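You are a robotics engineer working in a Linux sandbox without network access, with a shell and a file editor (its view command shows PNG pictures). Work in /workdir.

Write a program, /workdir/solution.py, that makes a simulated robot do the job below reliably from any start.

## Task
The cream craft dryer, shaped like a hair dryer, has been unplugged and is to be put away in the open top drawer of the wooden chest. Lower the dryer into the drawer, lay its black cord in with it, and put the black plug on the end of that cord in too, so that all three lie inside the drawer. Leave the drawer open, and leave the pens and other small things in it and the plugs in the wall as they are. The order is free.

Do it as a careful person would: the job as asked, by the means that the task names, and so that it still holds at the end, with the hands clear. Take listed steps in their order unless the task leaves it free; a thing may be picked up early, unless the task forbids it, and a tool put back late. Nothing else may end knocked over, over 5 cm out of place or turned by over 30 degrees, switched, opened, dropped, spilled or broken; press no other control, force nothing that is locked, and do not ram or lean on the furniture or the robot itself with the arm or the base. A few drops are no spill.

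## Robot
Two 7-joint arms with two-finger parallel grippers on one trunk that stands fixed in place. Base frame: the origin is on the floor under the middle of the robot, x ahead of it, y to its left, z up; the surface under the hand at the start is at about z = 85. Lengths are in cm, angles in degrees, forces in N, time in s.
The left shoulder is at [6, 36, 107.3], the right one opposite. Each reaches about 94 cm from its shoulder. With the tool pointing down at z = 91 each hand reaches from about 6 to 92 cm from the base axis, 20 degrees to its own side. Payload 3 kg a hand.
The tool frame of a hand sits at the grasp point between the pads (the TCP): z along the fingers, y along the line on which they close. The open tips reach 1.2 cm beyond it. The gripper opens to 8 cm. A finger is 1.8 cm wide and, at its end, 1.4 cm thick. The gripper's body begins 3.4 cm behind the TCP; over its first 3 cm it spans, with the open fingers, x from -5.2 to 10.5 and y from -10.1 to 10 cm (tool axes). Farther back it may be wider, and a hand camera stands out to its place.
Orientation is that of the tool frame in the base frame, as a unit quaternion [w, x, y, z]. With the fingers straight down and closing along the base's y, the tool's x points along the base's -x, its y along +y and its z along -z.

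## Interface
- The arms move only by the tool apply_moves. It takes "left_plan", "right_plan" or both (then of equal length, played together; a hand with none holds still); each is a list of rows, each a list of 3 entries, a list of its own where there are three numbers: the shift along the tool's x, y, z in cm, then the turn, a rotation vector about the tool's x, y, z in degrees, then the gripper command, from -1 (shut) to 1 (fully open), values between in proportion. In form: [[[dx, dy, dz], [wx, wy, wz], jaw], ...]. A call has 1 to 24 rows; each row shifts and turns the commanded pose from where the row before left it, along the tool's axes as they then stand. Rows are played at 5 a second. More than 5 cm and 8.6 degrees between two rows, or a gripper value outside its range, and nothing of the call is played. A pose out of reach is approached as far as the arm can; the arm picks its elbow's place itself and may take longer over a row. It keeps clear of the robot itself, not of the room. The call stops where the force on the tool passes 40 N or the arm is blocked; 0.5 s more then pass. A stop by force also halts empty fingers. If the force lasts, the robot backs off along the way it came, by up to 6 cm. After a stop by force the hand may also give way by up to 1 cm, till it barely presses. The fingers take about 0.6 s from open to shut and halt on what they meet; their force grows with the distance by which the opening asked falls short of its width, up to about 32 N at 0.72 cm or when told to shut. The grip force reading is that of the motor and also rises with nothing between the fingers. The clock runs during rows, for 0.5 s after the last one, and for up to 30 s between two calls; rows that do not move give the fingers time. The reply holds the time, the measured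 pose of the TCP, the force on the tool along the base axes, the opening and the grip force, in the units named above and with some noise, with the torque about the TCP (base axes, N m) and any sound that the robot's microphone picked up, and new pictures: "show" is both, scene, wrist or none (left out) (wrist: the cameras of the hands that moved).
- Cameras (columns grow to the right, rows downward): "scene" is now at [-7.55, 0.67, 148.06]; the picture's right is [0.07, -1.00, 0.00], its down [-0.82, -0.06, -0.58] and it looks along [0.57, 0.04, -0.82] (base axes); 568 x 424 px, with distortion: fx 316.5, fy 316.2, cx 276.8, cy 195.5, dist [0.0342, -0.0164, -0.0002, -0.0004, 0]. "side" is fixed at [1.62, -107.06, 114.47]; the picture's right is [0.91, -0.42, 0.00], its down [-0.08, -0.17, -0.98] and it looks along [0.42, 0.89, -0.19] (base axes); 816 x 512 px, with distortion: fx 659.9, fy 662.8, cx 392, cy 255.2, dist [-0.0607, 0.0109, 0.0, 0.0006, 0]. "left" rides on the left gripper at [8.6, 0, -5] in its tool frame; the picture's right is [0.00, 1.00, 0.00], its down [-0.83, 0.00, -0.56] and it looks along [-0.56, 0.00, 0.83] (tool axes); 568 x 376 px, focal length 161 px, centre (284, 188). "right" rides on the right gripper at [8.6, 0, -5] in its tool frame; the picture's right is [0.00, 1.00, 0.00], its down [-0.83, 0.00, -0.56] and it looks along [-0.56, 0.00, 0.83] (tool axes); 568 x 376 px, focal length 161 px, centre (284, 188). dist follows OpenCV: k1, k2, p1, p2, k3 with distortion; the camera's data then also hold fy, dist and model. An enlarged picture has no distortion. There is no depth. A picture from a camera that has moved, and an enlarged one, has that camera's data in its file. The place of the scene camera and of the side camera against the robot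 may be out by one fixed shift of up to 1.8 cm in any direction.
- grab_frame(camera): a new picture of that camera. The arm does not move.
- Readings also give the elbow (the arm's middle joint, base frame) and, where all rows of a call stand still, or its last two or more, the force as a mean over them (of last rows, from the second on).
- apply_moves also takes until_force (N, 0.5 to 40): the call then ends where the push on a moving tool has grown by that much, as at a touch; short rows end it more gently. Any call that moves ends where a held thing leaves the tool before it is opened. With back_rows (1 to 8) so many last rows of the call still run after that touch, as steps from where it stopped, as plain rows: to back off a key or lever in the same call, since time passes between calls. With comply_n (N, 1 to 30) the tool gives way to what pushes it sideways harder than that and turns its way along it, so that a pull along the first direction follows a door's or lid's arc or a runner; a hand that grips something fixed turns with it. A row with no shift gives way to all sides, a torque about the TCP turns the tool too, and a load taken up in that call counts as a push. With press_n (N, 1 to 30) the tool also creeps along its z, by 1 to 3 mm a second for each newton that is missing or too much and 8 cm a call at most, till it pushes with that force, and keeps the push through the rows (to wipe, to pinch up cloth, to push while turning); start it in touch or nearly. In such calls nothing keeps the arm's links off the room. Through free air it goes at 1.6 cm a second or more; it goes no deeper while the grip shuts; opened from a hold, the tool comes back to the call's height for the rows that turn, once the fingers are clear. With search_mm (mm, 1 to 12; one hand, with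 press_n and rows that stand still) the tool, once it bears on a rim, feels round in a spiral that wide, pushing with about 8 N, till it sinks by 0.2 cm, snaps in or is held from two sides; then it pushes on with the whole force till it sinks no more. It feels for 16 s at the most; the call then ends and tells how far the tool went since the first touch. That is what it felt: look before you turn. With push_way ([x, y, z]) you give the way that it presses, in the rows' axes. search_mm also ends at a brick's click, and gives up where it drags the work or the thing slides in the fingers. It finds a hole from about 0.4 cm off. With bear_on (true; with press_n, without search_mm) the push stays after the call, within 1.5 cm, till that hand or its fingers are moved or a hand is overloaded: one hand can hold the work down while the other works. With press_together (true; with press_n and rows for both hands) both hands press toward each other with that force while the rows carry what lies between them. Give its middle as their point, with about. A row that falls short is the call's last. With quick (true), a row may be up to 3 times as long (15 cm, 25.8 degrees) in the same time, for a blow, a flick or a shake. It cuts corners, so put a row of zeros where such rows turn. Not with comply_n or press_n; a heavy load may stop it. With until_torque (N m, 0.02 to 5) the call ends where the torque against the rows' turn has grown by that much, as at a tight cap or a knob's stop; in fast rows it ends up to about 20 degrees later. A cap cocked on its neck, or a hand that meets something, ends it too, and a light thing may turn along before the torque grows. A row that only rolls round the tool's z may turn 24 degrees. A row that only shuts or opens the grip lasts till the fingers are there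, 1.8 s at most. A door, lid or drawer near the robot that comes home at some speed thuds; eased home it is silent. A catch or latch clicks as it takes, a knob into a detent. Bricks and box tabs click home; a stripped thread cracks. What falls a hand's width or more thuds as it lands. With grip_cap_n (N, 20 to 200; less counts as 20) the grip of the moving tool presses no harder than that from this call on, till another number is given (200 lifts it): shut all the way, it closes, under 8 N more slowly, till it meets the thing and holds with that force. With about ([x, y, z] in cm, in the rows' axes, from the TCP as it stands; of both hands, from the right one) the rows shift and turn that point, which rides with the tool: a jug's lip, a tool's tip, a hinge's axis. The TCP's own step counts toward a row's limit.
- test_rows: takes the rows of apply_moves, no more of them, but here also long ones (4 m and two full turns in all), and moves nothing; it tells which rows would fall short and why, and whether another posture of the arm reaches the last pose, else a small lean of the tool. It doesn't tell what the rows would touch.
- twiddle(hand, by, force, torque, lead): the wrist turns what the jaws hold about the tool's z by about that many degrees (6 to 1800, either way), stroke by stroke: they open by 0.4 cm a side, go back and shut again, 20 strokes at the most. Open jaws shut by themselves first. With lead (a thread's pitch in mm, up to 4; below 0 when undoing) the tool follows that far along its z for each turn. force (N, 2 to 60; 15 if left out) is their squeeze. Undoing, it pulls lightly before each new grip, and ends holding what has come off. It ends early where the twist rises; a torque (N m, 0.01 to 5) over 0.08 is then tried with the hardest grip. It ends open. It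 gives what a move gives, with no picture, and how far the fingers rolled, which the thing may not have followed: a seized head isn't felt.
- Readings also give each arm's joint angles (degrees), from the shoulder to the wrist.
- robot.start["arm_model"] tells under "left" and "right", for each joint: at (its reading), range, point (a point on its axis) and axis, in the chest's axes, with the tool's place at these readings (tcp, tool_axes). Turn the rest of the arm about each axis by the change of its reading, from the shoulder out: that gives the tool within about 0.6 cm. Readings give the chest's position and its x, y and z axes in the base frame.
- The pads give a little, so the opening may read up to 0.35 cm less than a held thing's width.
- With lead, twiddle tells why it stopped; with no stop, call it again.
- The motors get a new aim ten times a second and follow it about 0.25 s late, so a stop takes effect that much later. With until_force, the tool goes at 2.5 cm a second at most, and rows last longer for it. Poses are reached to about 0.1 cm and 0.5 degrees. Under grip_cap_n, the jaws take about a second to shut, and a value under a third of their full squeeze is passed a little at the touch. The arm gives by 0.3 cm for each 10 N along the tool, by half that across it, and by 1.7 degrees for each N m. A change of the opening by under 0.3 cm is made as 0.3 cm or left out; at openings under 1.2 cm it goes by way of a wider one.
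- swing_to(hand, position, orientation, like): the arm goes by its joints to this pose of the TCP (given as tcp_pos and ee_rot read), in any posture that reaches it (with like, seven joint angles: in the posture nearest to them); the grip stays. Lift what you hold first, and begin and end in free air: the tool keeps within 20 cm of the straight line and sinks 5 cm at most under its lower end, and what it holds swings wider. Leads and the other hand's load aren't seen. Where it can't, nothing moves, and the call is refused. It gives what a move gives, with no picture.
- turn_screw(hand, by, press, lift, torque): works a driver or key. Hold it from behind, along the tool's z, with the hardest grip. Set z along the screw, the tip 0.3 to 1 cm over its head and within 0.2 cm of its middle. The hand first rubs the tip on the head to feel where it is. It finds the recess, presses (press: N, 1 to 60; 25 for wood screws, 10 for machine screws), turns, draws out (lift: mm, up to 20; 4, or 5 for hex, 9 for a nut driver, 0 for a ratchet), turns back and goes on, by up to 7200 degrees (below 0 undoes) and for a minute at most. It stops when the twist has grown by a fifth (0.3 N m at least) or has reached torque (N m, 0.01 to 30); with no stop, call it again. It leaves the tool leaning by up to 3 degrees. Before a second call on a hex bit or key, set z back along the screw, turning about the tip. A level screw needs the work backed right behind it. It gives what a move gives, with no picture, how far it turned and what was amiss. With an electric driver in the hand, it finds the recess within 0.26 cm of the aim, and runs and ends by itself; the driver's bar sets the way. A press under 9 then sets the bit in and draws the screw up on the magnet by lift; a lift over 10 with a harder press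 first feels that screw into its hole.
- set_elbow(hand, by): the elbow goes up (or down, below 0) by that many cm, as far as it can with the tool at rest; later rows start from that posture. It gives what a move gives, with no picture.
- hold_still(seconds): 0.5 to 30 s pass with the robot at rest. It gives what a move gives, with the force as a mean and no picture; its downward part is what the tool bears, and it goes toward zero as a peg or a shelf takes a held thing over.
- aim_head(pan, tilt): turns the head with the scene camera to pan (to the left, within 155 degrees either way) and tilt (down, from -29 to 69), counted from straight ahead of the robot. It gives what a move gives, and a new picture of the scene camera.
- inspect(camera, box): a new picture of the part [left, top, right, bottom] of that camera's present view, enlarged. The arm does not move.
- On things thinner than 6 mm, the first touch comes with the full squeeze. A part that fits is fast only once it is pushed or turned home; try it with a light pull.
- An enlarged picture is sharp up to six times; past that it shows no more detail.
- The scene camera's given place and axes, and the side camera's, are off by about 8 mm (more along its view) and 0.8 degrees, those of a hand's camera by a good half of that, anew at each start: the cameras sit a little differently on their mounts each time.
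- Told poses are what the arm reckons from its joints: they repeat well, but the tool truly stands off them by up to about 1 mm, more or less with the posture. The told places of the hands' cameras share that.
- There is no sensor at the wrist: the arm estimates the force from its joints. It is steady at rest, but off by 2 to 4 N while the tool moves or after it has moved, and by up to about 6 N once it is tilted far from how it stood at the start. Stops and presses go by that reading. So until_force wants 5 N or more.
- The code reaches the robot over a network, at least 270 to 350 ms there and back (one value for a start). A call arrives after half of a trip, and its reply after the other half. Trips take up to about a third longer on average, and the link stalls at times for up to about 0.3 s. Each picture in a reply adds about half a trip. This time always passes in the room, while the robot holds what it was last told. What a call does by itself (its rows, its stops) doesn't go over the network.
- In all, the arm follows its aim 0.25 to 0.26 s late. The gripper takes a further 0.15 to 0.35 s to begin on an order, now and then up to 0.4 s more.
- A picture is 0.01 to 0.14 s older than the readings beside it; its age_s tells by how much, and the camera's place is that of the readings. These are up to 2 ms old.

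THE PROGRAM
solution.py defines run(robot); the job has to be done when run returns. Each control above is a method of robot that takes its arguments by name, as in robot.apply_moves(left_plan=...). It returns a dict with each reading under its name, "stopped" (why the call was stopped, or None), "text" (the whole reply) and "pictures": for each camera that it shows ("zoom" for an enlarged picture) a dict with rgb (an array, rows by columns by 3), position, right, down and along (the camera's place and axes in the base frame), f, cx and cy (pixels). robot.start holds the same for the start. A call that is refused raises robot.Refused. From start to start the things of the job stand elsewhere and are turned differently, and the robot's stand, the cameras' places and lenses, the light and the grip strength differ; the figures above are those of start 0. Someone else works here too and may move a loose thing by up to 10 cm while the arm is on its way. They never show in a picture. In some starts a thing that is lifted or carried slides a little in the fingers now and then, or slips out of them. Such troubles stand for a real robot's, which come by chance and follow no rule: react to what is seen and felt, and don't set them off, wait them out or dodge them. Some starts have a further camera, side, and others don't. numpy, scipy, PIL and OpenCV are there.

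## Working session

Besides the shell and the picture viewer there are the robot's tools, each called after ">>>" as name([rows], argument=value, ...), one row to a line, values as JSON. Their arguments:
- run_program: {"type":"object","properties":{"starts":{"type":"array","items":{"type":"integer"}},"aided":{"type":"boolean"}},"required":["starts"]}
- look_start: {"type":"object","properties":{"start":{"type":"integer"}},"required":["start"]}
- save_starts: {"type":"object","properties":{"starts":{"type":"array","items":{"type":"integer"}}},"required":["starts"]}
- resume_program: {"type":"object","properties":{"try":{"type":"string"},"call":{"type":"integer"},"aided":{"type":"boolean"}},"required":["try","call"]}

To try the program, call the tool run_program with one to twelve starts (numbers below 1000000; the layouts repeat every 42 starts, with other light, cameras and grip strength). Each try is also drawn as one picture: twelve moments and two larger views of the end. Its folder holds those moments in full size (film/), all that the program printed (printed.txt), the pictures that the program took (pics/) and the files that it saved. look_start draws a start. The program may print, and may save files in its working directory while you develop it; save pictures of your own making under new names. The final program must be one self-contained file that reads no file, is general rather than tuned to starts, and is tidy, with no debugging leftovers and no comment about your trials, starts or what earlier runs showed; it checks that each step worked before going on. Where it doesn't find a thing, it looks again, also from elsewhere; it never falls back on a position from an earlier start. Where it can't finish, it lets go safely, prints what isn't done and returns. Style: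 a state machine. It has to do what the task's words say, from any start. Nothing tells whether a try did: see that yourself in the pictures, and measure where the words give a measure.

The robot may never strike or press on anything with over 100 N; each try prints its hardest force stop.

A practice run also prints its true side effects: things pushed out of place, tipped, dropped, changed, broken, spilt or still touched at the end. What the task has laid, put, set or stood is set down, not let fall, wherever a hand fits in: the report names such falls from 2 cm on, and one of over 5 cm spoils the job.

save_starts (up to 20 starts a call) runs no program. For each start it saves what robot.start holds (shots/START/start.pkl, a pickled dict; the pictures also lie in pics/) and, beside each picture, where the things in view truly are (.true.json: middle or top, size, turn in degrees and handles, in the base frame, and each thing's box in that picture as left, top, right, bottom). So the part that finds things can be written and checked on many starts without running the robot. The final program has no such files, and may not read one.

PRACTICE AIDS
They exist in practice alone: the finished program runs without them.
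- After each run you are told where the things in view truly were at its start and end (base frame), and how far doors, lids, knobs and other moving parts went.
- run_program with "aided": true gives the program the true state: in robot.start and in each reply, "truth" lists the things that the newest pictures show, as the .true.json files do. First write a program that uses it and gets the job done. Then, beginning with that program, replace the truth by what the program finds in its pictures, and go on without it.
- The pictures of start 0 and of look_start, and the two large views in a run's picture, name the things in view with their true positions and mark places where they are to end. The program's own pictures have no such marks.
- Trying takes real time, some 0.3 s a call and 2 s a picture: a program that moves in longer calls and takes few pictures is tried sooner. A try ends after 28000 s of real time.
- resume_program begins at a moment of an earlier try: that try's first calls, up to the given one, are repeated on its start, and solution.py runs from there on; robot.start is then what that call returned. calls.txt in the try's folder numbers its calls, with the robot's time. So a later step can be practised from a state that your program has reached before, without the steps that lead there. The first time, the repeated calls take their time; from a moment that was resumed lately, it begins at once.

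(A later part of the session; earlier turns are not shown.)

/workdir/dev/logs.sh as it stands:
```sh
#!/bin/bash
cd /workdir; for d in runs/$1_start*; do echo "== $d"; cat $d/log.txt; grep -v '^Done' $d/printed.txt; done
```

>>> run_program(starts=[42,43,52,54,55,58,62,63,67,68,73,80], aided=true)

```text
start 42: the program ran to its end; ended at 137 s after 57 calls; force stops 0; side effects: none; picture: runs/036_start42/film.png
truly, at the start (base frame, cm): craft dryer middle [77.5, -15.1, 90.9], turned 0.0 degrees; top craft chest drawer inside top [49.2, 10.0, 63.6], turned -90.0 degrees; craft dryer cord middle [58.2, -11.3, 84.8]; craft dryer plug middle [56.4, 14.1, 87.1], turned 18.0 degrees; light box power button middle [63.8, -24.5, 87.2], slid to -0.0 (shut 0.0, open 0.2); dryer switch middle [73.8, -17.8, 91.5], slid to 0.0 (shut 0.0, open 1.4); rubber stamp middle [65.0, 50.0, 88.9], turned 0.0 degrees; light box middle [77.8, -8.0, 86.1], turned -90.0 degrees; desk lamp middle [80.9, 40.0, 107.8], turned -90.0 degrees
truly, at the end (base frame, cm): craft dryer middle [49.9, -13.1, 67.1], turned -2.0 degrees; top craft chest drawer inside top [49.2, 10.0, 63.6], turned -90.0 degrees; craft dryer cord middle [47.3, 4.0, 65.0]; craft dryer plug middle [51.2, 34.3, 65.4], turned 20.0 degrees; rubber stamp middle [65.0, 50.0, 88.9], turned 0.0 degrees
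truly, parts that move: light box power button slides from 0 (shut) to 2 (open) mm: -0 at the start, -0 to -0 on the way, -0 at the end; dryer switch slides from 0 (shut) to 14 (open) mm: 0 at the start, 0 to 0 on the way, -0 at the end; top craft chest drawer slides from 0 (shut) to 393 (open) mm: 300 at the start, 300 to 300 on the way, 300 at the end; desk lamp switch slides from 0 (shut) to 2 (open) mm: -0 at the start, -0 to -0 on the way, -0 at the end; middle craft chest drawer slides from 0 (shut) to 393 (open) mm: 0 at the start, 0 to 0 on the way, 0 at the end
Done: the dryer, its cord and its plug lie inside the drawer.

start 43: the program ran to its end; ended at 138 s after 57 calls; force stops 0; side effects: none; picture: runs/036_start43/film.png
truly, at the start (base frame, cm): craft dryer middle [82.5, -5.1, 90.9], turned 0.0 degrees; top craft chest drawer inside top [54.2, 20.0, 63.6], turned -90.0 degrees; craft dryer cord middle [65.6, 4.4, 87.3]; craft dryer plug middle [77.6, 32.4, 86.9], turned 21.0 degrees; light box power button middle [68.8, -14.5, 87.2], slid to -0.0 (shut 0.0, open 0.2); dryer switch middle [78.8, -7.8, 91.5], slid to 0.0 (shut 0.0, open 1.4); rubber stamp middle [70.0, 60.0, 88.9], turned 0.0 degrees; light box middle [82.8, 2.0, 86.1], turned -90.0 degrees; desk lamp middle [85.9, 50.0, 107.8], turned -90.0 degrees
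truly, at the end (base frame, cm): craft dryer middle [54.1, -2.9, 67.2], turned 1.0 degrees; top craft chest drawer inside top [54.2, 20.0, 63.6], turned -90.0 degrees; craft dryer cord middle [46.3, 12.6, 65.0]; craft dryer plug middle [54.8, 45.5, 65.5], turned 73.0 degrees
truly, parts that move: light box power button slides from 0 (shut) to 2 (open) mm: -0 at the start, -0 to -0 on the way, -0 at the end; dryer switch slides from 0 (shut) to 14 (open) mm: 0 at the start, 0 to 0 on the way, 0 at the end; top craft chest drawer slides from 0 (shut) to 393 (open) mm: 300 at the start, 300 to 300 on the way, 300 at the end; desk lamp switch slides from 0 (shut) to 2 (open) mm: -0 at the start, -0 to -0 on the way, -0 at the end; middle craft chest drawer slides from 0 (shut) to 393 (open) mm: 0 at the start, 0 to 0 on the way, 0 at the end
Done: the dryer, its cord and its plug lie inside the drawer.

start 52: the program ran to its end; ended at 167 s after 74 calls; force stops 0; side effects: none; picture: runs/036_start52/film.png
truly, at the start (base frame, cm): craft dryer middle [82.5, -10.1, 90.9], turned 0.0 degrees; top craft chest drawer inside top [54.2, 15.0, 63.6], turned -90.0 degrees; craft dryer cord middle [61.5, 2.6, 82.0]; craft dryer plug middle [62.1, 28.8, 86.6], turned -113.0 degrees; light box power button middle [68.8, -19.5, 87.2], slid to -0.0 (shut 0.0, open 0.2); dryer switch middle [78.8, -12.8, 91.5], slid to 0.0 (shut 0.0, open 1.4); light box middle [82.8, -3.0, 86.1], turned -90.0 degrees; rubber stamp middle [70.0, 55.0, 88.9], turned 0.0 degrees; eraser middle [56.9, -12.1, 64.1], turned -91.0 degrees; top craft chest drawer middle [47.5, 15.0, 68.1], slid to 30.0 (shut 0.0, open 39.3); highlighter middle [66.1, -0.3, 64.4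], turned -95.0 degrees; pencil middle [45.5, 36.2, 63.9], turned -121.0 degrees
truly, at the end (base frame, cm): craft dryer middle [54.4, -8.1, 67.2], turned 0.0 degrees; top craft chest drawer inside top [54.2, 15.0, 63.6], turned -90.0 degrees; craft dryer cord middle [42.2, 9.6, 65.1]; craft dryer plug middle [53.5, 38.3, 65.6], turned -125.0 degrees
truly, parts that move: light box power button slides from 0 (shut) to 2 (open) mm: -0 at the start, -0 to -0 on the way, -0 at the end; dryer switch slides from 0 (shut) to 14 (open) mm: 0 at the start, 0 to 0 on the way, 0 at the end; top craft chest drawer slides from 0 (shut) to 393 (open) mm: 300 at the start, 300 to 300 on the way, 300 at the end; desk lamp switch slides from 0 (shut) to 2 (open) mm: -0 at the start, -0 to -0 on the way, -0 at the end
Done: the dryer, its cord and its plug lie inside the drawer.

start 54: the program ran to its end; ended at 153 s after 65 calls; force stops 0; side effects: none; picture: runs/036_start54/film.png
truly, at the start (base frame, cm): craft dryer middle [82.5, -10.1, 90.9], turned 0.0 degrees; top craft chest drawer inside top [54.2, 15.0, 63.6], turned -90.0 degrees; craft dryer cord middle [63.4, 4.2, 85.0]; craft dryer plug middle [69.9, 27.6, 87.1], turned -139.0 degrees
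truly, at the end (base frame, cm): craft dryer middle [54.4, -7.2, 67.2], turned 1.0 degrees; top craft chest drawer inside top [54.2, 15.0, 63.6], turned -90.0 degrees; craft dryer cord middle [42.4, 9.6, 64.4]; craft dryer plug middle [55.5, 39.9, 65.7], turned -120.0 degrees
truly, parts that move: light box power button slides from 0 (shut) to 2 (open) mm: -0 at the start, -0 to -0 on the way, -0 at the end; dryer switch slides from 0 (shut) to 14 (open) mm: 0 at the start, 0 to 0 on the way, 0 at the end; top craft chest drawer slides from 0 (shut) to 393 (open) mm: 300 at the start, 300 to 300 on the way, 300 at the end; desk lamp switch slides from 0 (shut) to 2 (open) mm: -0 at the start, -0 to -0 on the way, -0 at the end
Done: the dryer, its cord and its plug lie inside the drawer.

start 55: the program ran to its end; ended at 152 s after 67 calls; force stops 0; side effects: none; picture: runs/036_start55/film.png
truly, at the start (base frame, cm): craft dryer middle [77.5, -15.1, 90.9], turned 0.0 degrees; top craft chest drawer inside top [49.2, 10.0, 63.6], turned -90.0 degrees; craft dryer cord middle [75.7, 2.3, 87.3]; craft dryer plug middle [87.2, 27.3, 86.9], turned 89.0 degrees; rubber stamp middle [65.0, 50.0, 88.9], turned 0.0 degrees; desk lamp middle [80.9, 40.0, 107.8], turned -90.0 degrees; desk fan vanes middle [81.1, -59.0, 111.5], turned to 0.0 degrees (shut 0.0, open 180.0); desk fan speed dial middle [78.3, -59.0, 89.7], turned to 0.0 degrees (shut 0.0, open 120.0)
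truly, at the end (base frame, cm): craft dryer middle [49.4, -13.0, 67.2], turned -1.0 degrees; top craft chest drawer inside top [49.2, 10.0, 63.6], turned -90.0 degrees; craft dryer cord middle [42.9, 5.5, 64.5]; craft dryer plug middle [48.8, 32.9, 65.5], turned 105.0 degrees; rubber stamp middle [65.0, 50.0, 88.9], turned 0.0 degrees
truly, parts that move: desk fan vanes turns from 0 (shut) to 180 (open) degrees: 0 at the start, 0 to 0 on the way, 0 at the end; desk fan speed dial turns from 0 (shut) to 120 (open) degrees: 0 at the start, 0 to 0 on the way, 0 at the end; light box power button slides from 0 (shut) to 2 (open) mm: -0 at the start, -0 to -0 on the way, -0 at the end; dryer switch slides from 0 (shut) to 14 (open) mm: 0 at the start, 0 to 0 on the way, 0 at the end; top craft chest drawer slides from 0 (shut) to 393 (open) mm: 300 at the start, 300 to 300 on the way, 300 at the end; desk lamp switch slides from 0 (shut) to 2 (open) mm: -0 at the start, -0 to -0 on the way, -0 at the end; middle craft chest drawer slides from 0 (shut) to 393 (open) mm: 0 at the start, 0 to 0 on the way, 0 at the end
Done: the dryer, its cord and its plug lie inside the drawer.

start 58: the program ran to its end; ended at 183 s after 70 calls; force stops 0; side effects: none; picture: runs/036_start58/film.png
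truly, at the start (base frame, cm): craft dryer middle [77.5, -10.1, 90.9], turned 0.0 degrees; top craft chest drawer inside top [49.2, 15.0, 63.6], turned -90.0 degrees; craft dryer cord middle [68.3, 3.1, 88.8]; craft dryer plug middle [84.2, 28.1, 86.8], turned 77.0 degrees; dryer switch middle [73.8, -12.8, 91.5], slid to 0.0 (shut 0.0, open 1.4); light box power button middle [63.8, -19.5, 87.2], slid to -0.0 (shut 0.0, open 0.2); light box middle [77.8, -3.0, 86.1], turned -90.0 degrees; light box plug middle [103.8, -19.0, 100.0], turned -90.0 degrees; rubber stamp middle [65.0, 55.0, 88.9], turned 0.0 degrees; desk lamp middle [80.9, 45.0, 107.8], turned -90.0 degrees; light box cord middle [100.0, -14.0, 87.8]; desk fan vanes middle [81.1, -54.0, 111.5], turned to 0.0 degrees (shut 0.0, open 180.0)
truly, at the end (base frame, cm): craft dryer middle [49.6, -7.4, 67.2], turned 0.0 degrees; top craft chest drawer inside top [49.2, 15.0, 63.6], turned -90.0 degrees; craft dryer cord middle [38.2, 8.4, 66.2]; craft dryer plug middle [47.5, 39.7, 65.3], turned 91.0 degrees; rubber stamp middle [65.0, 55.0, 88.9], turned 0.0 degrees
truly, parts that move: dryer switch slides from 0 (shut) to 14 (open) mm: 0 at the start, 0 to 0 on the way, 0 at the end; light box power button slides from 0 (shut) to 2 (open) mm: -0 at the start, -0 to -0 on the way, -0 at the end; desk fan vanes turns from 0 (shut) to 180 (open) degrees: 0 at the start, 0 to 0 on the way, 0 at the end; top craft chest drawer slides from 0 (shut) to 393 (open) mm: 300 at the start, 300 to 300 on the way, 300 at the end; desk lamp switch slides from 0 (shut) to 2 (open) mm: -0 at the start, -0 to -0 on the way, -0 at the end; middle craft chest drawer slides from 0 (shut) to 393 (open) mm: 0 at the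 start, 0 to 0 on the way, 0 at the end
Done: the dryer, its cord and its plug lie inside the drawer.

start 62: the program ran to its end; ended at 137 s after 58 calls; force stops 0; side effects: none; picture: runs/036_start62/film.png
truly, at the start (base frame, cm): craft dryer middle [77.5, -15.1, 90.9], turned 0.0 degrees; top craft chest drawer inside top [49.2, 10.0, 63.6], turned -90.0 degrees; craft dryer cord middle [66.3, 2.5, 87.0]; craft dryer plug middle [74.4, 26.6, 87.0], turned -169.0 degrees; light box power button middle [63.8, -24.5, 87.2], slid to -0.0 (shut 0.0, open 0.2); desk lamp middle [80.9, 40.0, 107.8], turned -90.0 degrees; dryer switch middle [73.8, -17.8, 91.5], slid to 0.0 (shut 0.0, open 1.4); rubber stamp middle [65.0, 50.0, 88.9], turned 0.0 degrees; desk lamp switch middle [88.1, 35.3, 87.2], slid to -0.0 (shut 0.0, open 0.2); light box middle [77.8, -8.0, 86.1], turned -90.0 degrees; desk lamp cord middle [98.8, 20.9, 87.7]; desk lamp plug middle [103.8, 16.0, 100.0], turned -90.0 degrees; art brush middle [61.3, 18.5, 64.0], turned -89.0 degrees
truly, at the end (base frame, cm): craft dryer middle [49.5, -12.8, 67.2], turned 1.0 degrees; top craft chest drawer inside top [49.2, 10.0, 63.6], turned -90.0 degrees; craft dryer cord middle [39.7, 4.7, 64.4]; craft dryer plug middle [49.5, 33.1, 65.5], turned -131.0 degrees; rubber stamp middle [65.0, 50.0, 88.9], turned 0.0 degrees
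truly, parts that move: light box power button slides from 0 (shut) to 2 (open) mm: -0 at the start, -0 to -0 on the way, -0 at the end; dryer switch slides from 0 (shut) to 14 (open) mm: 0 at the start, 0 to 0 on the way, 0 at the end; desk lamp switch slides from 0 (shut) to 2 (open) mm: -0 at the start, -0 to -0 on the way, -0 at the end; top craft chest drawer slides from 0 (shut) to 393 (open) mm: 300 at the start, 300 to 300 on the way, 300 at the end; middle craft chest drawer slides from 0 (shut) to 393 (open) mm: 0 at the start, 0 to 0 on the way, 0 at the end
Done: the dryer, its cord and its plug lie inside the drawer.

start 63: the program ran to its end; ended at 163 s after 67 calls; force stops 0; side effects: none; picture: runs/036_start63/film.png
truly, at the start (base frame, cm): craft dryer middle [77.5, -15.1, 90.9], turned 0.0 degrees; top craft chest drawer inside top [49.2, 10.0, 63.6], turned -90.0 degrees; craft dryer cord middle [60.5, -7.2, 87.1]; craft dryer plug middle [74.8, 24.0, 87.1], turned -26.0 degrees; dryer switch middle [73.8, -17.8, 91.5], slid to 0.0 (shut 0.0, open 1.4); light box power button middle [63.8, -24.5, 87.2], slid to -0.0 (shut 0.0, open 0.2); light box middle [77.8, -8.0, 86.1], turned -90.0 degrees; rubber stamp middle [65.0, 50.0, 88.9], turned 0.0 degrees; light box plug middle [103.8, -24.0, 100.0], turned -90.0 degrees; desk lamp middle [80.9, 40.0, 107.8], turned -90.0 degrees; light box cord middle [100.0, -19.0, 87.8]; desk fan vanes middle [81.1, -59.0, 111.5], turned to 0.0 degrees (shut 0.0, open 180.0); desk fan speed dial middle [78.3, -59.0, 89.7], turned to 0.0 degrees (shut 0.0, open 120.0); desk fan middle [85.3, -59.0, 104.9], turned -90.0 degrees; desk lamp switch middle [88.1, 35.3, 87.2],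 slid to -0.0 (shut 0.0, open 0.2)
truly, at the end (base frame, cm): craft dryer middle [49.4, -12.6, 67.2], turned 0.0 degrees; top craft chest drawer inside top [49.2, 10.0, 63.6], turned -90.0 degrees; craft dryer cord middle [40.6, 0.4, 64.7]; craft dryer plug middle [51.9, 34.3, 65.6], turned 24.0 degrees; rubber stamp middle [65.0, 50.0, 88.9], turned 0.0 degrees
truly, parts that move: dryer switch slides from 0 (shut) to 14 (open) mm: 0 at the start, 0 to 0 on the way, 0 at the end; light box power button slides from 0 (shut) to 2 (open) mm: -0 at the start, -0 to -0 on the way, -0 at the end; desk fan vanes turns from 0 (shut) to 180 (open) degrees: 0 at the start, 0 to 0 on the way, 0 at the end; desk fan speed dial turns from 0 (shut) to 120 (open) degrees: 0 at the start, 0 to 0 on the way, 0 at the end; desk lamp switch slides from 0 (shut) to 2 (open) mm: -0 at the start, -0 to -0 on the way, -0 at the end; top craft chest drawer slides from 0 (shut) to 393 (open) mm: 300 at the start, 300 to 300 on the way, 300 at the end; middle craft chest drawer slides from 0 (shut) to 393 (open) mm: 0 at the start, 0 to 0 on the way, 0 at the end
Done: the dryer, its cord and its plug lie inside the drawer.

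start 67: the program ran to its end; ended at 135 s after 57 calls; force stops 0; side effects: none; picture: runs/036_start67/film.png
truly, at the start (base frame, cm): craft dryer middle [77.5, -10.1, 90.9], turned 0.0 degrees; top craft chest drawer inside top [49.2, 15.0, 63.6], turned -90.0 degrees; craft dryer cord middle [63.8, 4.9, 86.9]; craft dryer plug middle [72.6, 27.1, 87.0], turned -169.0 degrees; rubber stamp middle [65.0, 55.0, 88.9], turned 0.0 degrees; desk lamp middle [80.9, 45.0, 107.8], turned -90.0 degrees; desk lamp switch middle [88.1, 40.3, 87.2], slid to -0.0 (shut 0.0, open 0.2); eraser middle [60.8, 47.0, 64.1], turned -61.0 degrees; desk fan speed dial middle [78.3, -54.0, 89.7], turned to 0.0 degrees (shut 0.0, open 120.0); desk fan vanes middle [81.1, -54.0, 111.5], turned to 0.0 degrees (shut 0.0, open 180.0); art brush middle [61.3, 23.5, 64.0], turned -89.0 degrees; pencil middle [40.5, 36.2, 63.9], turned -121.0 degrees
truly, at the end (base frame, cm): craft dryer middle [49.5, -7.6, 67.2], turned 0.0 degrees; top craft chest drawer inside top [49.2, 15.0, 63.6], turned -90.0 degrees; craft dryer cord middle [39.1, 8.8, 64.3]; craft dryer plug middle [50.2, 38.9, 65.5], turned -121.0 degrees; rubber stamp middle [65.0, 55.0, 88.9], turned 0.0 degrees
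truly, parts that move: desk lamp switch slides from 0 (shut) to 2 (open) mm: -0 at the start, -0 to -0 on the way, -0 at the end; desk fan speed dial turns from 0 (shut) to 120 (open) degrees: 0 at the start, 0 to 0 on the way, 0 at the end; desk fan vanes turns from 0 (shut) to 180 (open) degrees: 0 at the start, 0 to 0 on the way, 0 at the end; light box power button slides from 0 (shut) to 2 (open) mm: -0 at the start, -0 to -0 on the way, -0 at the end; dryer switch slides from 0 (shut) to 14 (open) mm: 0 at the start, 0 to 0 on the way, 0 at the end; top craft chest drawer slides from 0 (shut) to 393 (open) mm: 300 at the start, 300 to 300 on the way, 300 at the end
Done: the dryer, its cord and its plug lie inside the drawer.

start 68: the program ran to its end; ended at 138 s after 59 calls; force stops 0; side effects: none; picture: runs/036_start68/film.png
truly, at the start (base frame, cm): craft dryer middle [77.5, -15.1, 90.9], turned 0.0 degrees; top craft chest drawer inside top [49.2, 10.0, 63.6], turned -90.0 degrees; craft dryer cord middle [73.2, 4.2, 87.1]; craft dryer plug middle [83.5, 25.8, 86.9], turned 158.0 degrees; light box power button middle [63.8, -24.5, 87.2], slid to -0.0 (shut 0.0, open 0.2); dryer switch middle [73.8, -17.8, 91.5], slid to 0.0 (shut 0.0, open 1.4); rubber stamp middle [65.0, 50.0, 88.9], turned 0.0 degrees; desk lamp middle [80.9, 40.0, 107.8], turned -90.0 degrees; light box middle [77.8, -8.0, 86.1], turned -90.0 degrees; desk lamp switch middle [88.1, 35.3, 87.2], slid to -0.0 (shut 0.0, open 0.2); art brush middle [61.3, 18.5, 64.0], turned -89.0 degrees; top craft chest drawer middle [42.5, 10.0, 68.1], slid to 30.0 (shut 0.0, open 39.3)
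truly, at the end (base frame, cm): craft dryer middle [49.9, -13.4, 67.1], turned 0.0 degrees; top craft chest drawer inside top [49.2, 10.0, 63.6], turned -90.0 degrees; craft dryer cord middle [43.6, 5.3, 64.4]; craft dryer plug middle [49.9, 33.6, 65.5], turned -136.0 degrees; rubber stamp middle [65.0, 50.0, 88.9], turned 0.0 degrees
truly, parts that move: light box power button slides from 0 (shut) to 2 (open) mm: -0 at the start, -0 to -0 on the way, -0 at the end; dryer switch slides from 0 (shut) to 14 (open) mm: 0 at the start, 0 to 0 on the way, -0 at the end; desk lamp switch slides from 0 (shut) to 2 (open) mm: -0 at the start, -0 to -0 on the way, -0 at the end; top craft chest drawer slides from 0 (shut) to 393 (open) mm: 300 at the start, 300 to 300 on the way, 300 at the end
Done: the dryer, its cord and its plug lie inside the drawer.

start 73: the program ran to its end; ended at 179 s after 76 calls; force stops 0; side effects: none; picture: runs/036_start73/film.png
truly, at the start (base frame, cm): craft dryer middle [82.5, -10.1, 90.9], turned 0.0 degrees; top craft chest drawer inside top [54.2, 15.0, 63.6], turned -90.0 degrees; craft dryer cord middle [77.3, 8.6, 87.1]; craft dryer plug middle [90.4, 30.8, 87.0], turned -171.0 degrees; light box power button middle [68.8, -19.5, 87.2], slid to -0.0 (shut 0.0, open 0.2); dryer switch middle [78.8, -12.8, 91.5], slid to 0.0 (shut 0.0, open 1.4); light box middle [82.8, -3.0, 86.1], turned -90.0 degrees; top craft chest drawer middle [47.5, 15.0, 68.1], slid to 30.0 (shut 0.0, open 39.3); rubber stamp middle [70.0, 55.0, 88.9], turned 0.0 degrees
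truly, at the end (base frame, cm): craft dryer middle [54.6, -8.0, 67.2], turned 0.0 degrees; top craft chest drawer inside top [54.2, 15.0, 63.6], turned -90.0 degrees; craft dryer cord middle [45.7, 10.6, 64.3]; craft dryer plug middle [54.3, 39.0, 65.6], turned -133.0 degrees
truly, parts that move: light box power button slides from 0 (shut) to 2 (open) mm: -0 at the start, -0 to -0 on the way, -0 at the end; dryer switch slides from 0 (shut) to 14 (open) mm: 0 at the start, 0 to 0 on the way, 0 at the end; top craft chest drawer slides from 0 (shut) to 393 (open) mm: 300 at the start, 300 to 300 on the way, 300 at the end; desk lamp switch slides from 0 (shut) to 2 (open) mm: -0 at the start, -0 to -0 on the way, -0 at the end; middle craft chest drawer slides from 0 (shut) to 393 (open) mm: 0 at the start, 0 to 0 on the way, 0 at the end
Done: the dryer, its cord and its plug lie inside the drawer.

start 80: the program ran to its end; ended at 148 s after 61 calls; force stops 0; side effects: none; picture: runs/036_start80/film.png
truly, at the start (base frame, cm): craft dryer middle [77.5, -5.1, 90.9], turned 0.0 degrees; top craft chest drawer inside top [49.2, 20.0, 63.6], turned -90.0 degrees; craft dryer cord middle [68.6, 2.9, 88.9]; craft dryer plug middle [83.6, 30.3, 87.1], turned -20.0 degrees; dryer switch middle [73.8, -7.8, 91.5], slid to 0.0 (shut 0.0, open 1.4); light box power button middle [63.8, -14.5, 87.2], slid to -0.0 (shut 0.0, open 0.2); light box middle [77.8, 2.0, 86.1], turned -90.0 degrees; rubber stamp middle [65.0, 60.0, 88.9], turned 0.0 degrees; desk lamp middle [80.9, 50.0, 107.8], turned -90.0 degrees; desk lamp switch middle [88.1, 45.3, 87.2], slid to -0.0 (shut 0.0, open 0.2); top craft chest drawer middle [42.5, 20.0,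 68.1], slid to 30.0 (shut 0.0, open 39.3); art brush middle [61.3, 28.5, 64.0], turned -89.0 degrees; light box plug middle [103.8, -14.0, 100.0], turned -90.0 degrees
truly, at the end (base frame, cm): craft dryer middle [49.5, -2.2, 67.0], turned 1.0 degrees; top craft chest drawer inside top [49.2, 20.0, 63.6], turned -90.0 degrees; craft dryer cord middle [47.4, 12.2, 65.7]; craft dryer plug middle [49.5, 45.4, 65.7], turned 33.0 degrees; rubber stamp middle [65.0, 60.0, 88.9], turned 0.0 degrees; pencil middle [40.5, 41.2, 63.9], turned -121.0 degrees
truly, parts that move: dryer switch slides from 0 (shut) to 14 (open) mm: 0 at the start, 0 to 0 on the way, 0 at the end; light box power button slides from 0 (shut) to 2 (open) mm: -0 at the start, -0 to -0 on the way, -0 at the end; desk lamp switch slides from 0 (shut) to 2 (open) mm: -0 at the start, -0 to -0 on the way, -0 at the end; top craft chest drawer slides from 0 (shut) to 393 (open) mm: 300 at the start, 300 to 300 on the way, 300 at the end; middle craft chest drawer slides from 0 (shut) to 393 (open) mm: 0 at the start, 0 to 0 on the way, 0 at the end
Done: the dryer, its cord and its plug lie inside the drawer.
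```

```bash
cd /workdir/dev; ./logs.sh 036 | grep -v '^  dryer (22\|^  rel'
```

```text
== runs/036_start42
  plug (1.2 3.7 2.2|-72 0 0) off [ 0.1 -0.2  0.1] w 3.56 
  d p SURVEY@13 p p TAKE_P@24 d d TAKE_D@31 CARRY@32 LOWER@33 SET_DO@45 p FIND@48 d FIND@50 CHECK@57 t=137
  END cordtop 67.0 plug (-4.2 24.1 -19.6|) ok
== runs/036_start43
  plug (17.3 11.3 1.8|-68 0 0) off [ 0.2 -0.7 -0.1] w 3.56 
  dryer (21.8 -20.4 6.7|0 18 0) off [0.  0.1 0.5] w 7.19 
  d p SURVEY@13 p p TAKE_P@24 d d TAKE_D@31 CARRY@32 LOWER@33 SET_DO@45 p FIND@48 d FIND@50 CHECK@57 t=138
  END cordtop 67.6 plug (-5.9 25.0 -19.5|) ok
== runs/036_start52
  plug (1.6 14.4 1.8|-24 0 0) off [-0.3  0.1  0.2] w 3.57 
  STOP 32 72.0 stopped in row 6 (right hand): the held thing left the tool; ('r', [18.5, -19.2, 11.0], [1.4, 1.7, 3.4], 0.0)
  dryer (21.4 -19.5 6.6|-2 10 0) off [0.  0.1 0.4] w 7.17 
  d p SURVEY@13 p p TAKE_P@24 d d TAKE_D@36 d FIND@38 d d TAKE_D@46 CARRY@47 LOWER@48 SET_DO@62 p FIND@65 d FIND@67 CHECK@74 t=166
  END pencil1 2.8 7; cordtop 67.4 plug (-6.6 23.8 -19.4|) ok
== runs/036_start54
  plug (9.5 12.6 2.2|-50 -5 5) off [-0.2  0.2  0.1] w 3.56 
  !d !d p SURVEY@13 p p p p TAKE_P@30 d FIND@32 d d TAKE_D@39 CARRY@40 LOWER@41 SET_DO@53 p FIND@56 d FIND@58 CHECK@65 t=153
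  END pencil1 0.8 -3; cordtop 66.1 plug (-4.8 24.7 -19.3|) ok
== runs/036_start55
  plug (32.7 17.8 2.1|0 20 5) off [ 0.7 -0.1  0.1] w 3.66 
  d p SURVEY@13 p p p p TAKE_P@32 d d TAKE_D@39 CARRY@40 LOWER@41 SET_DO@55 p FIND@58 d FIND@60 CHECK@67 t=151
  END cordtop 66.6 plug (-6.4 23.3 -19.5|) ok
== runs/036_start58
  plug (30.6 13.7 1.9|-14 5 0) off [ 1.7  0.4 -0. ] w 2.78 
  d p SURVEY@13 p p p p p p TAKE_P@37 d d TAKE_D@44 CARRY@45 LOWER@46 SET_DO@58 p FIND@61 d FIND@63 CHECK@70 t=183
  END cordtop 71.9 plug (-7.9 24.7 -19.7|) ok
== runs/036_start62
  plug (19.2 17.4 1.8|-79 -5 25) off [-0.1  0.5 -0.2] w 3.55 
  d p SURVEY@13 p p TAKE_P@23 d d TAKE_D@30 CARRY@31 LOWER@32 SET_DO@46 p FIND@49 d FIND@51 CHECK@58 t=137
  END pencil1 2.3 -12; pencil0 1.8 0; cordtop 65.7 plug (-5.6 23.4 -19.5|) ok
== runs/036_start63
  plug (19.1 14.0 2.2|-116 5 10) off [-0.1 -0.3  0.1] w 3.55 
  d p SURVEY@13 p p p p TAKE_P@32 d d TAKE_D@39 CARRY@40 LOWER@41 SET_DO@55 p FIND@58 d FIND@60 CHECK@67 t=163
  END cordtop 67.0 plug (-3.6 24.5 -19.4|) ok
== runs/036_start67
  plug (17.5 12.5 1.9|-79 0 0) off [-0.   0.2 -0.1] w 3.59 
  d p SURVEY@13 p p TAKE_P@24 d d TAKE_D@31 CARRY@32 LOWER@33 SET_DO@45 p FIND@48 d FIND@50 CHECK@57 t=135
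  END pencil1 0.7 -1; cordtop 65.5 plug (-5.0 24.1 -19.5|) ok
== runs/036_start68
  plug (28.5 16.0 1.8|-111 10 25) off [ 0.1  0.4 -0.1] w 3.57 
  d p SURVEY@13 p p TAKE_P@24 d d TAKE_D@31 CARRY@32 LOWER@33 SET_DO@47 p FIND@50 d FIND@52 CHECK@59 t=137
  END marker pen 1.1 2; cordtop 65.9 plug (-5.4 23.4 -19.5|) ok
== runs/036_start73
  plug (31.0 15.7 2.9|-77 20 5) off [-0.   0.1  0.9] w 4.16 
  plug (10.5 13.2 1.8|-79 0 0) off [ 0.  -0.  -0.2] w 3.56 
  d p SURVEY@13 p p TAKE_P@29 p FIND@32 p p TAKE_P@43 d d TAKE_D@50 CARRY@51 LOWER@52 SET_DO@64 p FIND@67 d FIND@69 CHECK@76 t=179
  END pencil1 0.5 1; cordtop 65.6 plug (-5.5 23.6 -19.4|) ok
== runs/036_start80
  plug (28.1 9.7 1.9|-109 0 0) off [-0.2 -0.5 -0.2] w 3.56 
  d p SURVEY@13 p p TAKE_P@26 d d TAKE_D@33 CARRY@34 LOWER@35 SET_DO@49 p FIND@52 d FIND@54 CHECK@61 t=147
  END marker pen 0.4 -1; cordtop 69.4 plug (-5.9 25.3 -19.3|) ok
```

```bash
cd /workdir/dev; cat mk.sh; wc -l p1.py p2.py p3.py p4.py; cat p1.py
```

```text
#!/bin/bash
cd /workdir/dev; cat p1.py p2.py p3.py p4.py $1 > ../solution.py; python3 -m py_compile ../solution.py && rm -rf ../__pycache__
  231 p1.py
  177 p2.py
  232 p3.py
  544 p4.py
 1184 total
"""Put the craft dryer, its cord and its plug away in the open top drawer of the chest.

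The left hand takes the plug and the right hand the dryer. They draw the cord out between
them, lower all three into the drawer together and set them down by touch, clear of the pens.
Things are found by fitting their outlines to the pictures. Lengths are in cm, angles in degrees.
"""
from collections import Counter
from contextlib import suppress
from enum import Enum, auto
from itertools import product

import cv2
import numpy as np
from scipy.optimize import minimize
from scipy.spatial.transform import Rotation

# ---------------------------------------------------------------- geometry

UP = np.array([0.0, 0.0, 1.0])


def unit(vector):
    return vector / np.linalg.norm(vector)


def turn(x=0.0, y=0.0, z=0.0):
    """Rotation matrix of a rotation vector."""
    return cv2.Rodrigues(np.radians([x, y, z]))[0]


def heading(vector):
    return np.degrees(np.arctan2(vector[1], vector[0]))


def box(xs, ys, zs):
    return np.array(list(product(xs, ys, zs)), float)


def rings(axis, centre, profile, sides=16):
    """Points on a body of revolution; profile lists (place along the axis, radius)."""
    angles = np.linspace(0, 2 * np.pi, sides, endpoint=False)
    points = [(at, r * np.cos(a), r * np.sin(a)) for at, r in profile for a in angles]
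    return np.roll(points, axis, axis=1) + centre


def rounded_box(half, radius):
    bulge = np.array([unit(np.array(p)) for p in product((0, 1.0), repeat=3) if any(p)])
    corner = np.array(half) - radius + radius * bulge
    return np.vstack([corner * signs for signs in product((-1, 1), repeat=3)])


class Frame:
    """Place and axes of a thing in the base frame."""

    def __init__(self, origin, axes):
        self.origin, self.axes = np.array(origin, float), axes

    def out(self, points):
        return np.asarray(points, float) @ self.axes.T + self.origin

    def into(self, points):
        return (np.asarray(points, float) - self.origin) @ self.axes

    def moved(self, step):
        """This frame shifted by step[:3] and turned about its origin by step[3:]."""
        return Frame(self.origin + step[:3], turn(*step[3:]) @ self.axes)


# ---------------------------------------------------------------- shapes, as lists of convex parts

# Chest: origin at the middle of the top's front edge, x into the chest, y to the left.
TOP_HEIGHT = 85.0
TOP_DEPTH, TOP_HALF_WIDTH, TOP_THICKNESS = 48.0, 45.0, 2.5
FLOOR, RIM, RAIL = -21.4, -12.4, -6.5
DRAWER_HALF_WIDTH, DRAWER_LENGTH, FRONT_THICKNESS = 39.3, 40.4, 2.7
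TOP = [box((0, TOP_DEPTH), (-TOP_HALF_WIDTH, TOP_HALF_WIDTH), (-TOP_THICKNESS, 0))]
FRONT_EDGE = box((-FRONT_THICKNESS, -0.9), (-43.8, 43.8), (RAIL, -TOP_THICKNESS))

# Dryer: origin at the thickest part of the barrel, x towards the nozzle, the handle along -y, z up.
# Lying on its other side it is the mirror image, so its frame is then left-handed.
BARREL_RADIUS = 3.7
DRYER = [rings(0, (0, 0, 0), [(-7.2, 2.6), (-6.3, 3.2), (-3.5, 3.7), (0, 3.6), (7.8, 2.0)]),
         rounded_box((1.7, 6.0, 1.4), 0.9) + (-3.4, -8.0, -1.2)]
GRILLE = rings(0, (0, 0, 0), [(-7.2, 2.4)])

# Plug: origin at the middle of the block, the cord's sleeve along -y, the pins along -z.
PLUG = [rounded_box((1.8, 2.0, 1.2), 0.5), rings(1, (0, 0, 0), [(-2.0, 0.55), (-3.6, 0.55)], 8)]

# Lamp: origin under the middle of the foot, the shade towards -x.
LAMP = [rings(2, (0, 0, 0), [(0, 8.5), (2, 8.5)]),
        rings(2, (0, 0, 0), [(0, 7.0), (11, 2.0)]) @ turn(y=15).T + (-22, 0, 33.5)]

# Gripper, in the tool frame.
PADS = np.array([[0, -4.55, 0.2], [0, 4.55, 0.2]])
PALM = box((-3.2, 2.7), (-10, 10), (-8, -3.4))


def finger(side, opening):
    inner = opening / 2 - 0.3
    return np.vstack([box((-1.2, 1.2), side * np.array([inner, inner + 2.0]), (-1.2, 1.5)),
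                      box((-1.2, 1.5), side * np.array([inner + 1.0, inner + 3.3]), (-3.4,))])


# ---------------------------------------------------------------- pictures

def ramp(value, width):
    return np.clip(value / width, -1, 1).astype(np.float32)


def disc(radius):
    size = 2 * int(round(radius)) + 1
    return cv2.getStructuringElement(cv2.MORPH_ELLIPSE, (size, size))


class View:
    """A picture with its pinhole camera. Colour maps run from -1 (no) over 0 (hidden) to 1 (yes).

    tone is the camera's (white level, colour cast); without one it is guessed from the picture.
    """

    def __init__(self, picture, shift=0.0, hidden=(), tone=None):
        lens = np.array([[picture["f"], 0, picture["cx"] - 0.5],
                         [0, picture.get("fy", picture["f"]), picture["cy"] - 0.5], [0, 0, 1]])
        rgb = picture["rgb"]
        if picture.get("dist") is not None:
            rgb = cv2.undistort(rgb, lens, np.array(picture["dist"], float))
        self.focal, self.shape = picture["f"], rgb.shape[:2]
        self.eye = np.array(picture["position"]) + shift
        self.matrix = lens @ np.array([picture["right"], picture["down"], picture["along"]])
        self.seen = (rgb.max(axis=2) > 0).astype(np.float32)
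        self.hide(hidden)
        self.rgb = cv2.GaussianBlur(rgb.astype(np.float32) + 1, (0, 0), 0.7)
        self.bright = self.rgb.max(axis=2)
        smooth = cv2.GaussianBlur(self.rgb, (0, 0), 0.9)
        self.warmth = np.log(smooth[..., 0] / smooth[..., 2])
        self.white, self.cast = tone or (np.percentile(self.bright, 80), np.median(self.warmth))

    def hide(self, parts):
        """Leave out what lies within the outline of some parts."""
        self.seen = self.seen * (1 - self.outline(parts))
        return self

    def balance(self, grey_points):
        """Take the colour cast from points on a grey surface; returns the camera's tone."""
        self.cast = np.median(self.sample(self.warmth, grey_points)[self.sample(self.seen, grey_points) > 0])
        return self.white, self.cast

    def depth(self, points):
        return (points - self.eye) @ self.matrix[2]

    def project(self, points):
        scaled = (points - self.eye) @ self.matrix.T
        return scaled[..., :2] / np.maximum(scaled[..., 2:], 0.3)

    def ray(self, pixel):
        return unit(np.linalg.solve(self.matrix, [*pixel, 1.0]))

    def in_front(self, part):
        """What is left of a convex part when it is cut off just in front of the lens."""
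        depth = self.depth(part)[:, None] - 1.0
        ahead = depth[:, 0] > 0
        if ahead.all():
            return part
        share = depth[ahead, None] / (depth[ahead, None] - depth[~ahead])
        cuts = (1 - share) * part[ahead, None] + share * part[~ahead]
        return np.vstack([part[ahead], cuts.reshape(-1, 3)])

    def outline(self, parts):
        mask = np.zeros(self.shape, np.uint8)
        for part in map(self.in_front, parts):
            if len(part):
                cv2.fillConvexPoly(mask, cv2.convexHull((self.project(part) * 16).astype(np.int32)), 1, shift=4)
        return mask

    def sample(self, colour_map, points):
        pixels = self.project(points).astype(np.float32)
        return cv2.remap(colour_map, pixels[..., 0], pixels[..., 1], cv2.INTER_LINEAR)

    def light(self):
        """Brightness, raised on warm colours so that shaded wood stands out from black plastic."""
        return (self.bright * (1 + np.clip(self.warmth - self.cast, 0, 0.5))).astype(np.float32)

    def wood(self):
        return ramp(self.warmth - self.cast - 0.22, 0.08) * self.seen

    def black(self):
        return ramp(0.45 - self.bright / self.white, 0.08) * self.seen

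    def cream(self):
        tint = self.warmth - self.cast
        tinted = np.minimum(ramp(tint - 0.045, 0.025), ramp(0.24 - tint, 0.04))
        return tinted * (self.bright > 0.45 * self.white) * self.seen


def cover(view, colour_map, parts):
    """Sum of a colour map over the outline of some parts, and the area of that outline."""
    mask = view.outline(parts)
    area = cv2.countNonZero(mask)
    return cv2.mean(colour_map, mask)[0] * area, area


def surround(view, colour_map, parts, width):
    """Mean of a colour map in a band of some width that runs round the outline of some parts."""
    away = cv2.distanceTransform(1 - view.outline(parts), cv2.DIST_L2, 3) * view.depth(parts[0][0]) / view.focal
    band = (abs(away - width) < width / 2) & (view.seen > 0)
    return colour_map[band].mean() if band.any() else 1.0


def climb(score, count, tries):
    """Local maximum of a score of count numbers that start at 0, as (value, numbers)."""
    options = {"initial_simplex": np.eye(count + 1, count, -1), "maxfev": tries, "xatol": 0.02, "fatol": np.inf}
    found = minimize(lambda x: -score(x), np.zeros(count), method="Nelder-Mead", options=options)
    return -found.fun, found.x


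def pad_correction(pictures, tool):
    """True minus told place of a hand's camera, in tool axes, from where it shows the open pads."""
    view = View(dict(pictures[-1], rgb=np.max([p["rgb"] for p in pictures], axis=0)))
    solid = cv2.morphologyEx((view.black() > 0).astype(np.uint8), cv2.MORPH_OPEN, disc(4))
    _, _, stats, centres = cv2.connectedComponentsWithStats(solid)
    centres = centres[(stats[:, 4] > 600) & (stats[:, 4] < 1800)]
    if len(centres) < 2:
        return np.zeros(3)
    across, aims = [], []
    for pad in tool.out(PADS):
        ray = view.ray(centres[np.linalg.norm(centres - view.project(pad), axis=1).argmin()])
        across.append(np.eye(3) - np.outer(ray, ray))
        aims.append(across[-1] @ pad)
    eye = np.linalg.lstsq(sum(across), sum(aims), rcond=None)[0]
    correction = (eye - view.eye) @ tool.axes
    return correction if np.linalg.norm(correction) < 2.5 else np.zeros(3)
```

```bash
cd /workdir/dev; cat p2.py
```

```text
# ---------------------------------------------------------------- finding things

def grid(xs, ys, z, step):
    x, y = np.meshgrid(np.arange(*xs, step), np.arange(*ys, step), indexing="ij")
    return np.dstack([x, y, np.full(x.shape, float(z))])


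def peak(scores, points):
    index = np.unravel_index(scores.argmax(), scores.shape)
    return scores[index], points[index]


def peaks(scores, points, least, apart):
    """The best few points of a grid, away from its border, that score enough and lie apart."""
    scores, points = scores[5:-5, 5:-5].copy(), points[5:-5, 5:-5]
    for _ in range(5):
        strength, spot = peak(scores, points)
        if strength > least:
            yield spot
        scores[np.linalg.norm(points - spot, axis=2) < apart] = -1


def disc_mean(image, radius):
    kernel = disc(radius).astype(np.float32)
    return cv2.filter2D(image, -1, kernel / kernel.sum())


def settle(evidence, parts, starts, free, penalty=lambda frame: 0.0):
    """Fit a shape to (view, colour map) pairs from several starting frames.

    free gives the first step in x, y, z and the three turns; 0 holds that one fixed.
    Returns the best frame and how well the colour fills its outline, from -1 to 1.
    """
    free = np.array(free, float)
    scales = [(view.depth(starts[0].origin) / view.focal) ** 2 for view, _ in evidence]

    def covers(frame):
        placed = [frame.out(part) for part in parts]
        return np.dot(scales, [cover(view, colours, placed) for view, colours in evidence])

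    def improve(frame, size, tries):
        basis = np.diag(free * size)[free > 0]

        def score(x):
            moved = frame.moved(x @ basis)
            return covers(moved)[0] / len(evidence) - penalty(moved)

        value, x = climb(score, len(basis), tries)
        return value, frame.moved(x @ basis)

    for keep, size, tries in ((8, 1.0, 70), (3, 0.6, 200), (1, 0.3, 300)):
        ranked = sorted((improve(frame, size, tries) for frame in starts), key=lambda pair: -pair[0])
        starts = [frame for _, frame in ranked[:keep]]
    total, area = covers(starts[0])
    return starts[0], total / max(area, 1e-6)


def find_chest(view):
    """The chest's top, as the slab that covers most wood."""
    points = grid((20, 140), (-110, 110), TOP_HEIGHT, 1.0)
    wood = view.wood()
    share = cv2.blur(view.sample(wood, points), (int(2 * TOP_HALF_WIDTH), int(TOP_DEPTH)))
    middle = peak(share, points)[1]
    starts = [Frame(middle - turn(z=yaw)[:, 0] * TOP_DEPTH / 2, turn(z=yaw)) for yaw in (-15, 0, 15)]
    chest, fill = settle([(view, wood)], TOP, starts, (3, 3, 0, 0, 0, 5))
    return chest if fill > 0.1 else None


def refine_chest(views, chest):
    """The chest's frame and how far the drawer stands out, from views over the drawer."""
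    evidence = [(view, view.wood()) for view in views]

    def score(frame, opening):
        parts = [frame.out(part) for part in TOP + [FRONT_EDGE - (opening, 0, 0)]]
        return sum(cover(view, wood, parts)[0] for view, wood in evidence)

    opening = max(np.arange(12.0, 42.0), key=lambda guess: score(chest, guess))
    for size in (1.5, 0.5):
        basis = np.eye(6)[[0, 1, 5]] * size
        x = climb(lambda x: score(chest.moved(x[:3] @ basis), opening + x[3] * size), 4, 200)[1]
        chest, opening = chest.moved(x[:3] @ basis), opening + x[3] * size
    return chest, opening


def find_lamp(view, chest):
    points = chest.out(grid((0, TOP_DEPTH), (-TOP_HALF_WIDTH, TOP_HALF_WIDTH), 1, 0.5))
    black = view.black()
    strength, foot = peak(disc_mean(view.sample(black, points), 14), points)
    if strength < 0.5:
        return None
    starts = [Frame(foot - UP, turn(z=yaw)) for yaw in range(0, 360, 30)]
    return settle([(view, black)], LAMP, starts, (1, 1, 0, 0, 0, 10))[0]


def dryer_spots(view, points):
    """Places among the given points that look like a cream barrel on another ground."""
    cream = view.sample(view.cream(), points)
    return peaks(disc_mean(cream, 6) - 0.5 * np.maximum(disc_mean(cream, 24), 0), points, 0.4, 10)


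def fit_dryer(view, spot, near, guess=None):
    """The dryer with its barrel about at a spot, and hardly higher; near views also give its height and tilt."""
    def penalty(frame):
        rise = frame.origin[2] - spot[2]
        return 150 * (1 - frame.axes[2, 2]) + 0.2 * rise ** 2 + 20 * max(rise - 0.3, 0) ** 2

    cream = view.cream()
    starts = [Frame(spot, turn(z=yaw) * (1, side, 1)) for yaw in range(0, 360, 30) for side in (1, -1)]
    dryer, fill = settle([(view, cream)], DRYER, starts + ([guess] if guess else []), (2, 2, 0, 0, 0, 12))
    if near:
        cream = cream * (1 - view.outline([dryer.out(GRILLE)]))
        dryer, fill = settle([(view, cream)], DRYER, [dryer], (1, 1, 1, 5, 5, 5), penalty)
    stands_out = surround(view, cream, [dryer.out(part) for part in DRYER], 1.5) < -0.2
    confirms = guess and np.linalg.norm(dryer.origin - guess.origin) < 1.5
    return dryer if fill > 0.55 and (stands_out or confirms) and np.linalg.norm(dryer.origin - spot) < 8 else None


def darker(light, radius):
    """Colour map of dark things too small to hold a disc of this radius in pixels."""
    ground = cv2.morphologyEx(light, cv2.MORPH_CLOSE, disc(radius))
    return ramp(0.58 - light / np.maximum(ground, 1), 0.08)


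def plug_spots(view, points):
    """Places among the given points that look like a black block on a lighter ground."""
    black = darker(view.sample(view.light(), points), 7) * view.sample(view.seen, points)
    return peaks(disc_mean(black, 3), points, 0.4, 5)


def fit_plug(views, spot):
    """The plug near a spot. It mostly rests with its x axis level, else with that axis upright."""
    def penalty(frame):
        rise, stray = frame.axes[2, 0] ** 2, np.abs(frame.origin - spot - 0.5 * UP) - (2.5, 2.5, 1.7)
        return 3 * rise * (1 - rise) + 0.1 * rise + (np.maximum(stray, 0) ** 2).sum()

    evidence = []
    for view in views:
        black = darker(view.light(), 3 * view.focal / view.depth(spot)) * view.seen
        evidence.append((view, np.minimum(black, 3 * black)))
    rests = (turn(x=10), turn(x=60), turn(y=90))
    starts = [Frame(spot, turn(z=yaw) @ rest) for yaw in range(0, 360, 30) for rest in rests]
    plug, fill = settle(evidence, PLUG, starts, (0.6, 0.6, 0.6, 15, 15, 15), penalty)
    placed, light = [plug.out(part) for part in PLUG], views[-1].light()
    as_dark = light < 1.5 * cv2.mean(light, views[-1].outline(placed))[0]
    stands_out = surround(views[-1], as_dark, placed, 0.8) < 0.4
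    return plug if fill > 0.6 and stands_out and np.linalg.norm(plug.origin - spot) < 5 else None


def floor_room(views, chest, opening):
    """Points of the drawer's floor, in the chest's frame, and how far each is from a small thing or a wall."""
    points = grid((0.5 - opening, 10), (-DRAWER_HALF_WIDTH, DRAWER_HALF_WIDTH), FLOOR + 0.6, 0.5)
    contrasts = []
    for view in views:
        colour = view.sample(view.rgb, chest.out(points))
        ground = np.maximum(cv2.medianBlur(np.clip(colour, 0, 255).astype(np.uint8), 15), 1)
        contrasts.append(cv2.dilate(np.abs(colour / ground - 1).max(axis=2), disc(1)))
    bare = (np.min(contrasts, axis=0) < 0.1).astype(np.uint8)
    bare[0] = bare[:, 0] = bare[:, -1] = 0
    return points, 0.5 * cv2.distanceTransform(bare, cv2.DIST_L2, 5) + 0.3


def cord_over_border(views, chest, opening):
    """Whether a dark line crosses the edge of the top, the drawer's front or the rim of one of its sides."""
    wide, deep = np.arange(-42, 42, 0.2), np.arange(1 - opening, -1, 0.2)
    across = np.linspace(0, 1, 9)[:, None]
    bands = [(0.8 + 2 * across, wide, 0.3), (0.3 - opening - FRONT_THICKNESS + 1.2 * across, wide, 0.3 - TOP_THICKNESS)]
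    bands += [(deep, side * (DRAWER_HALF_WIDTH - 0.3), RIM - 0.5 - 2 * across) for side in (1, -1)]

    def crossed(view, points):
        light = view.sample(view.light(), points)
        dark = light < 0.62 * cv2.morphologyEx(light, cv2.MORPH_CLOSE, np.ones((1, 21)))
        return (dark & (view.sample(view.seen, points) > 0.99)).any(axis=1).mean() > 0.7

    return any(sum(crossed(view, chest.out(np.dstack(np.broadcast_arrays(*band)))) for view in views) >= 2
               for band in bands)
```

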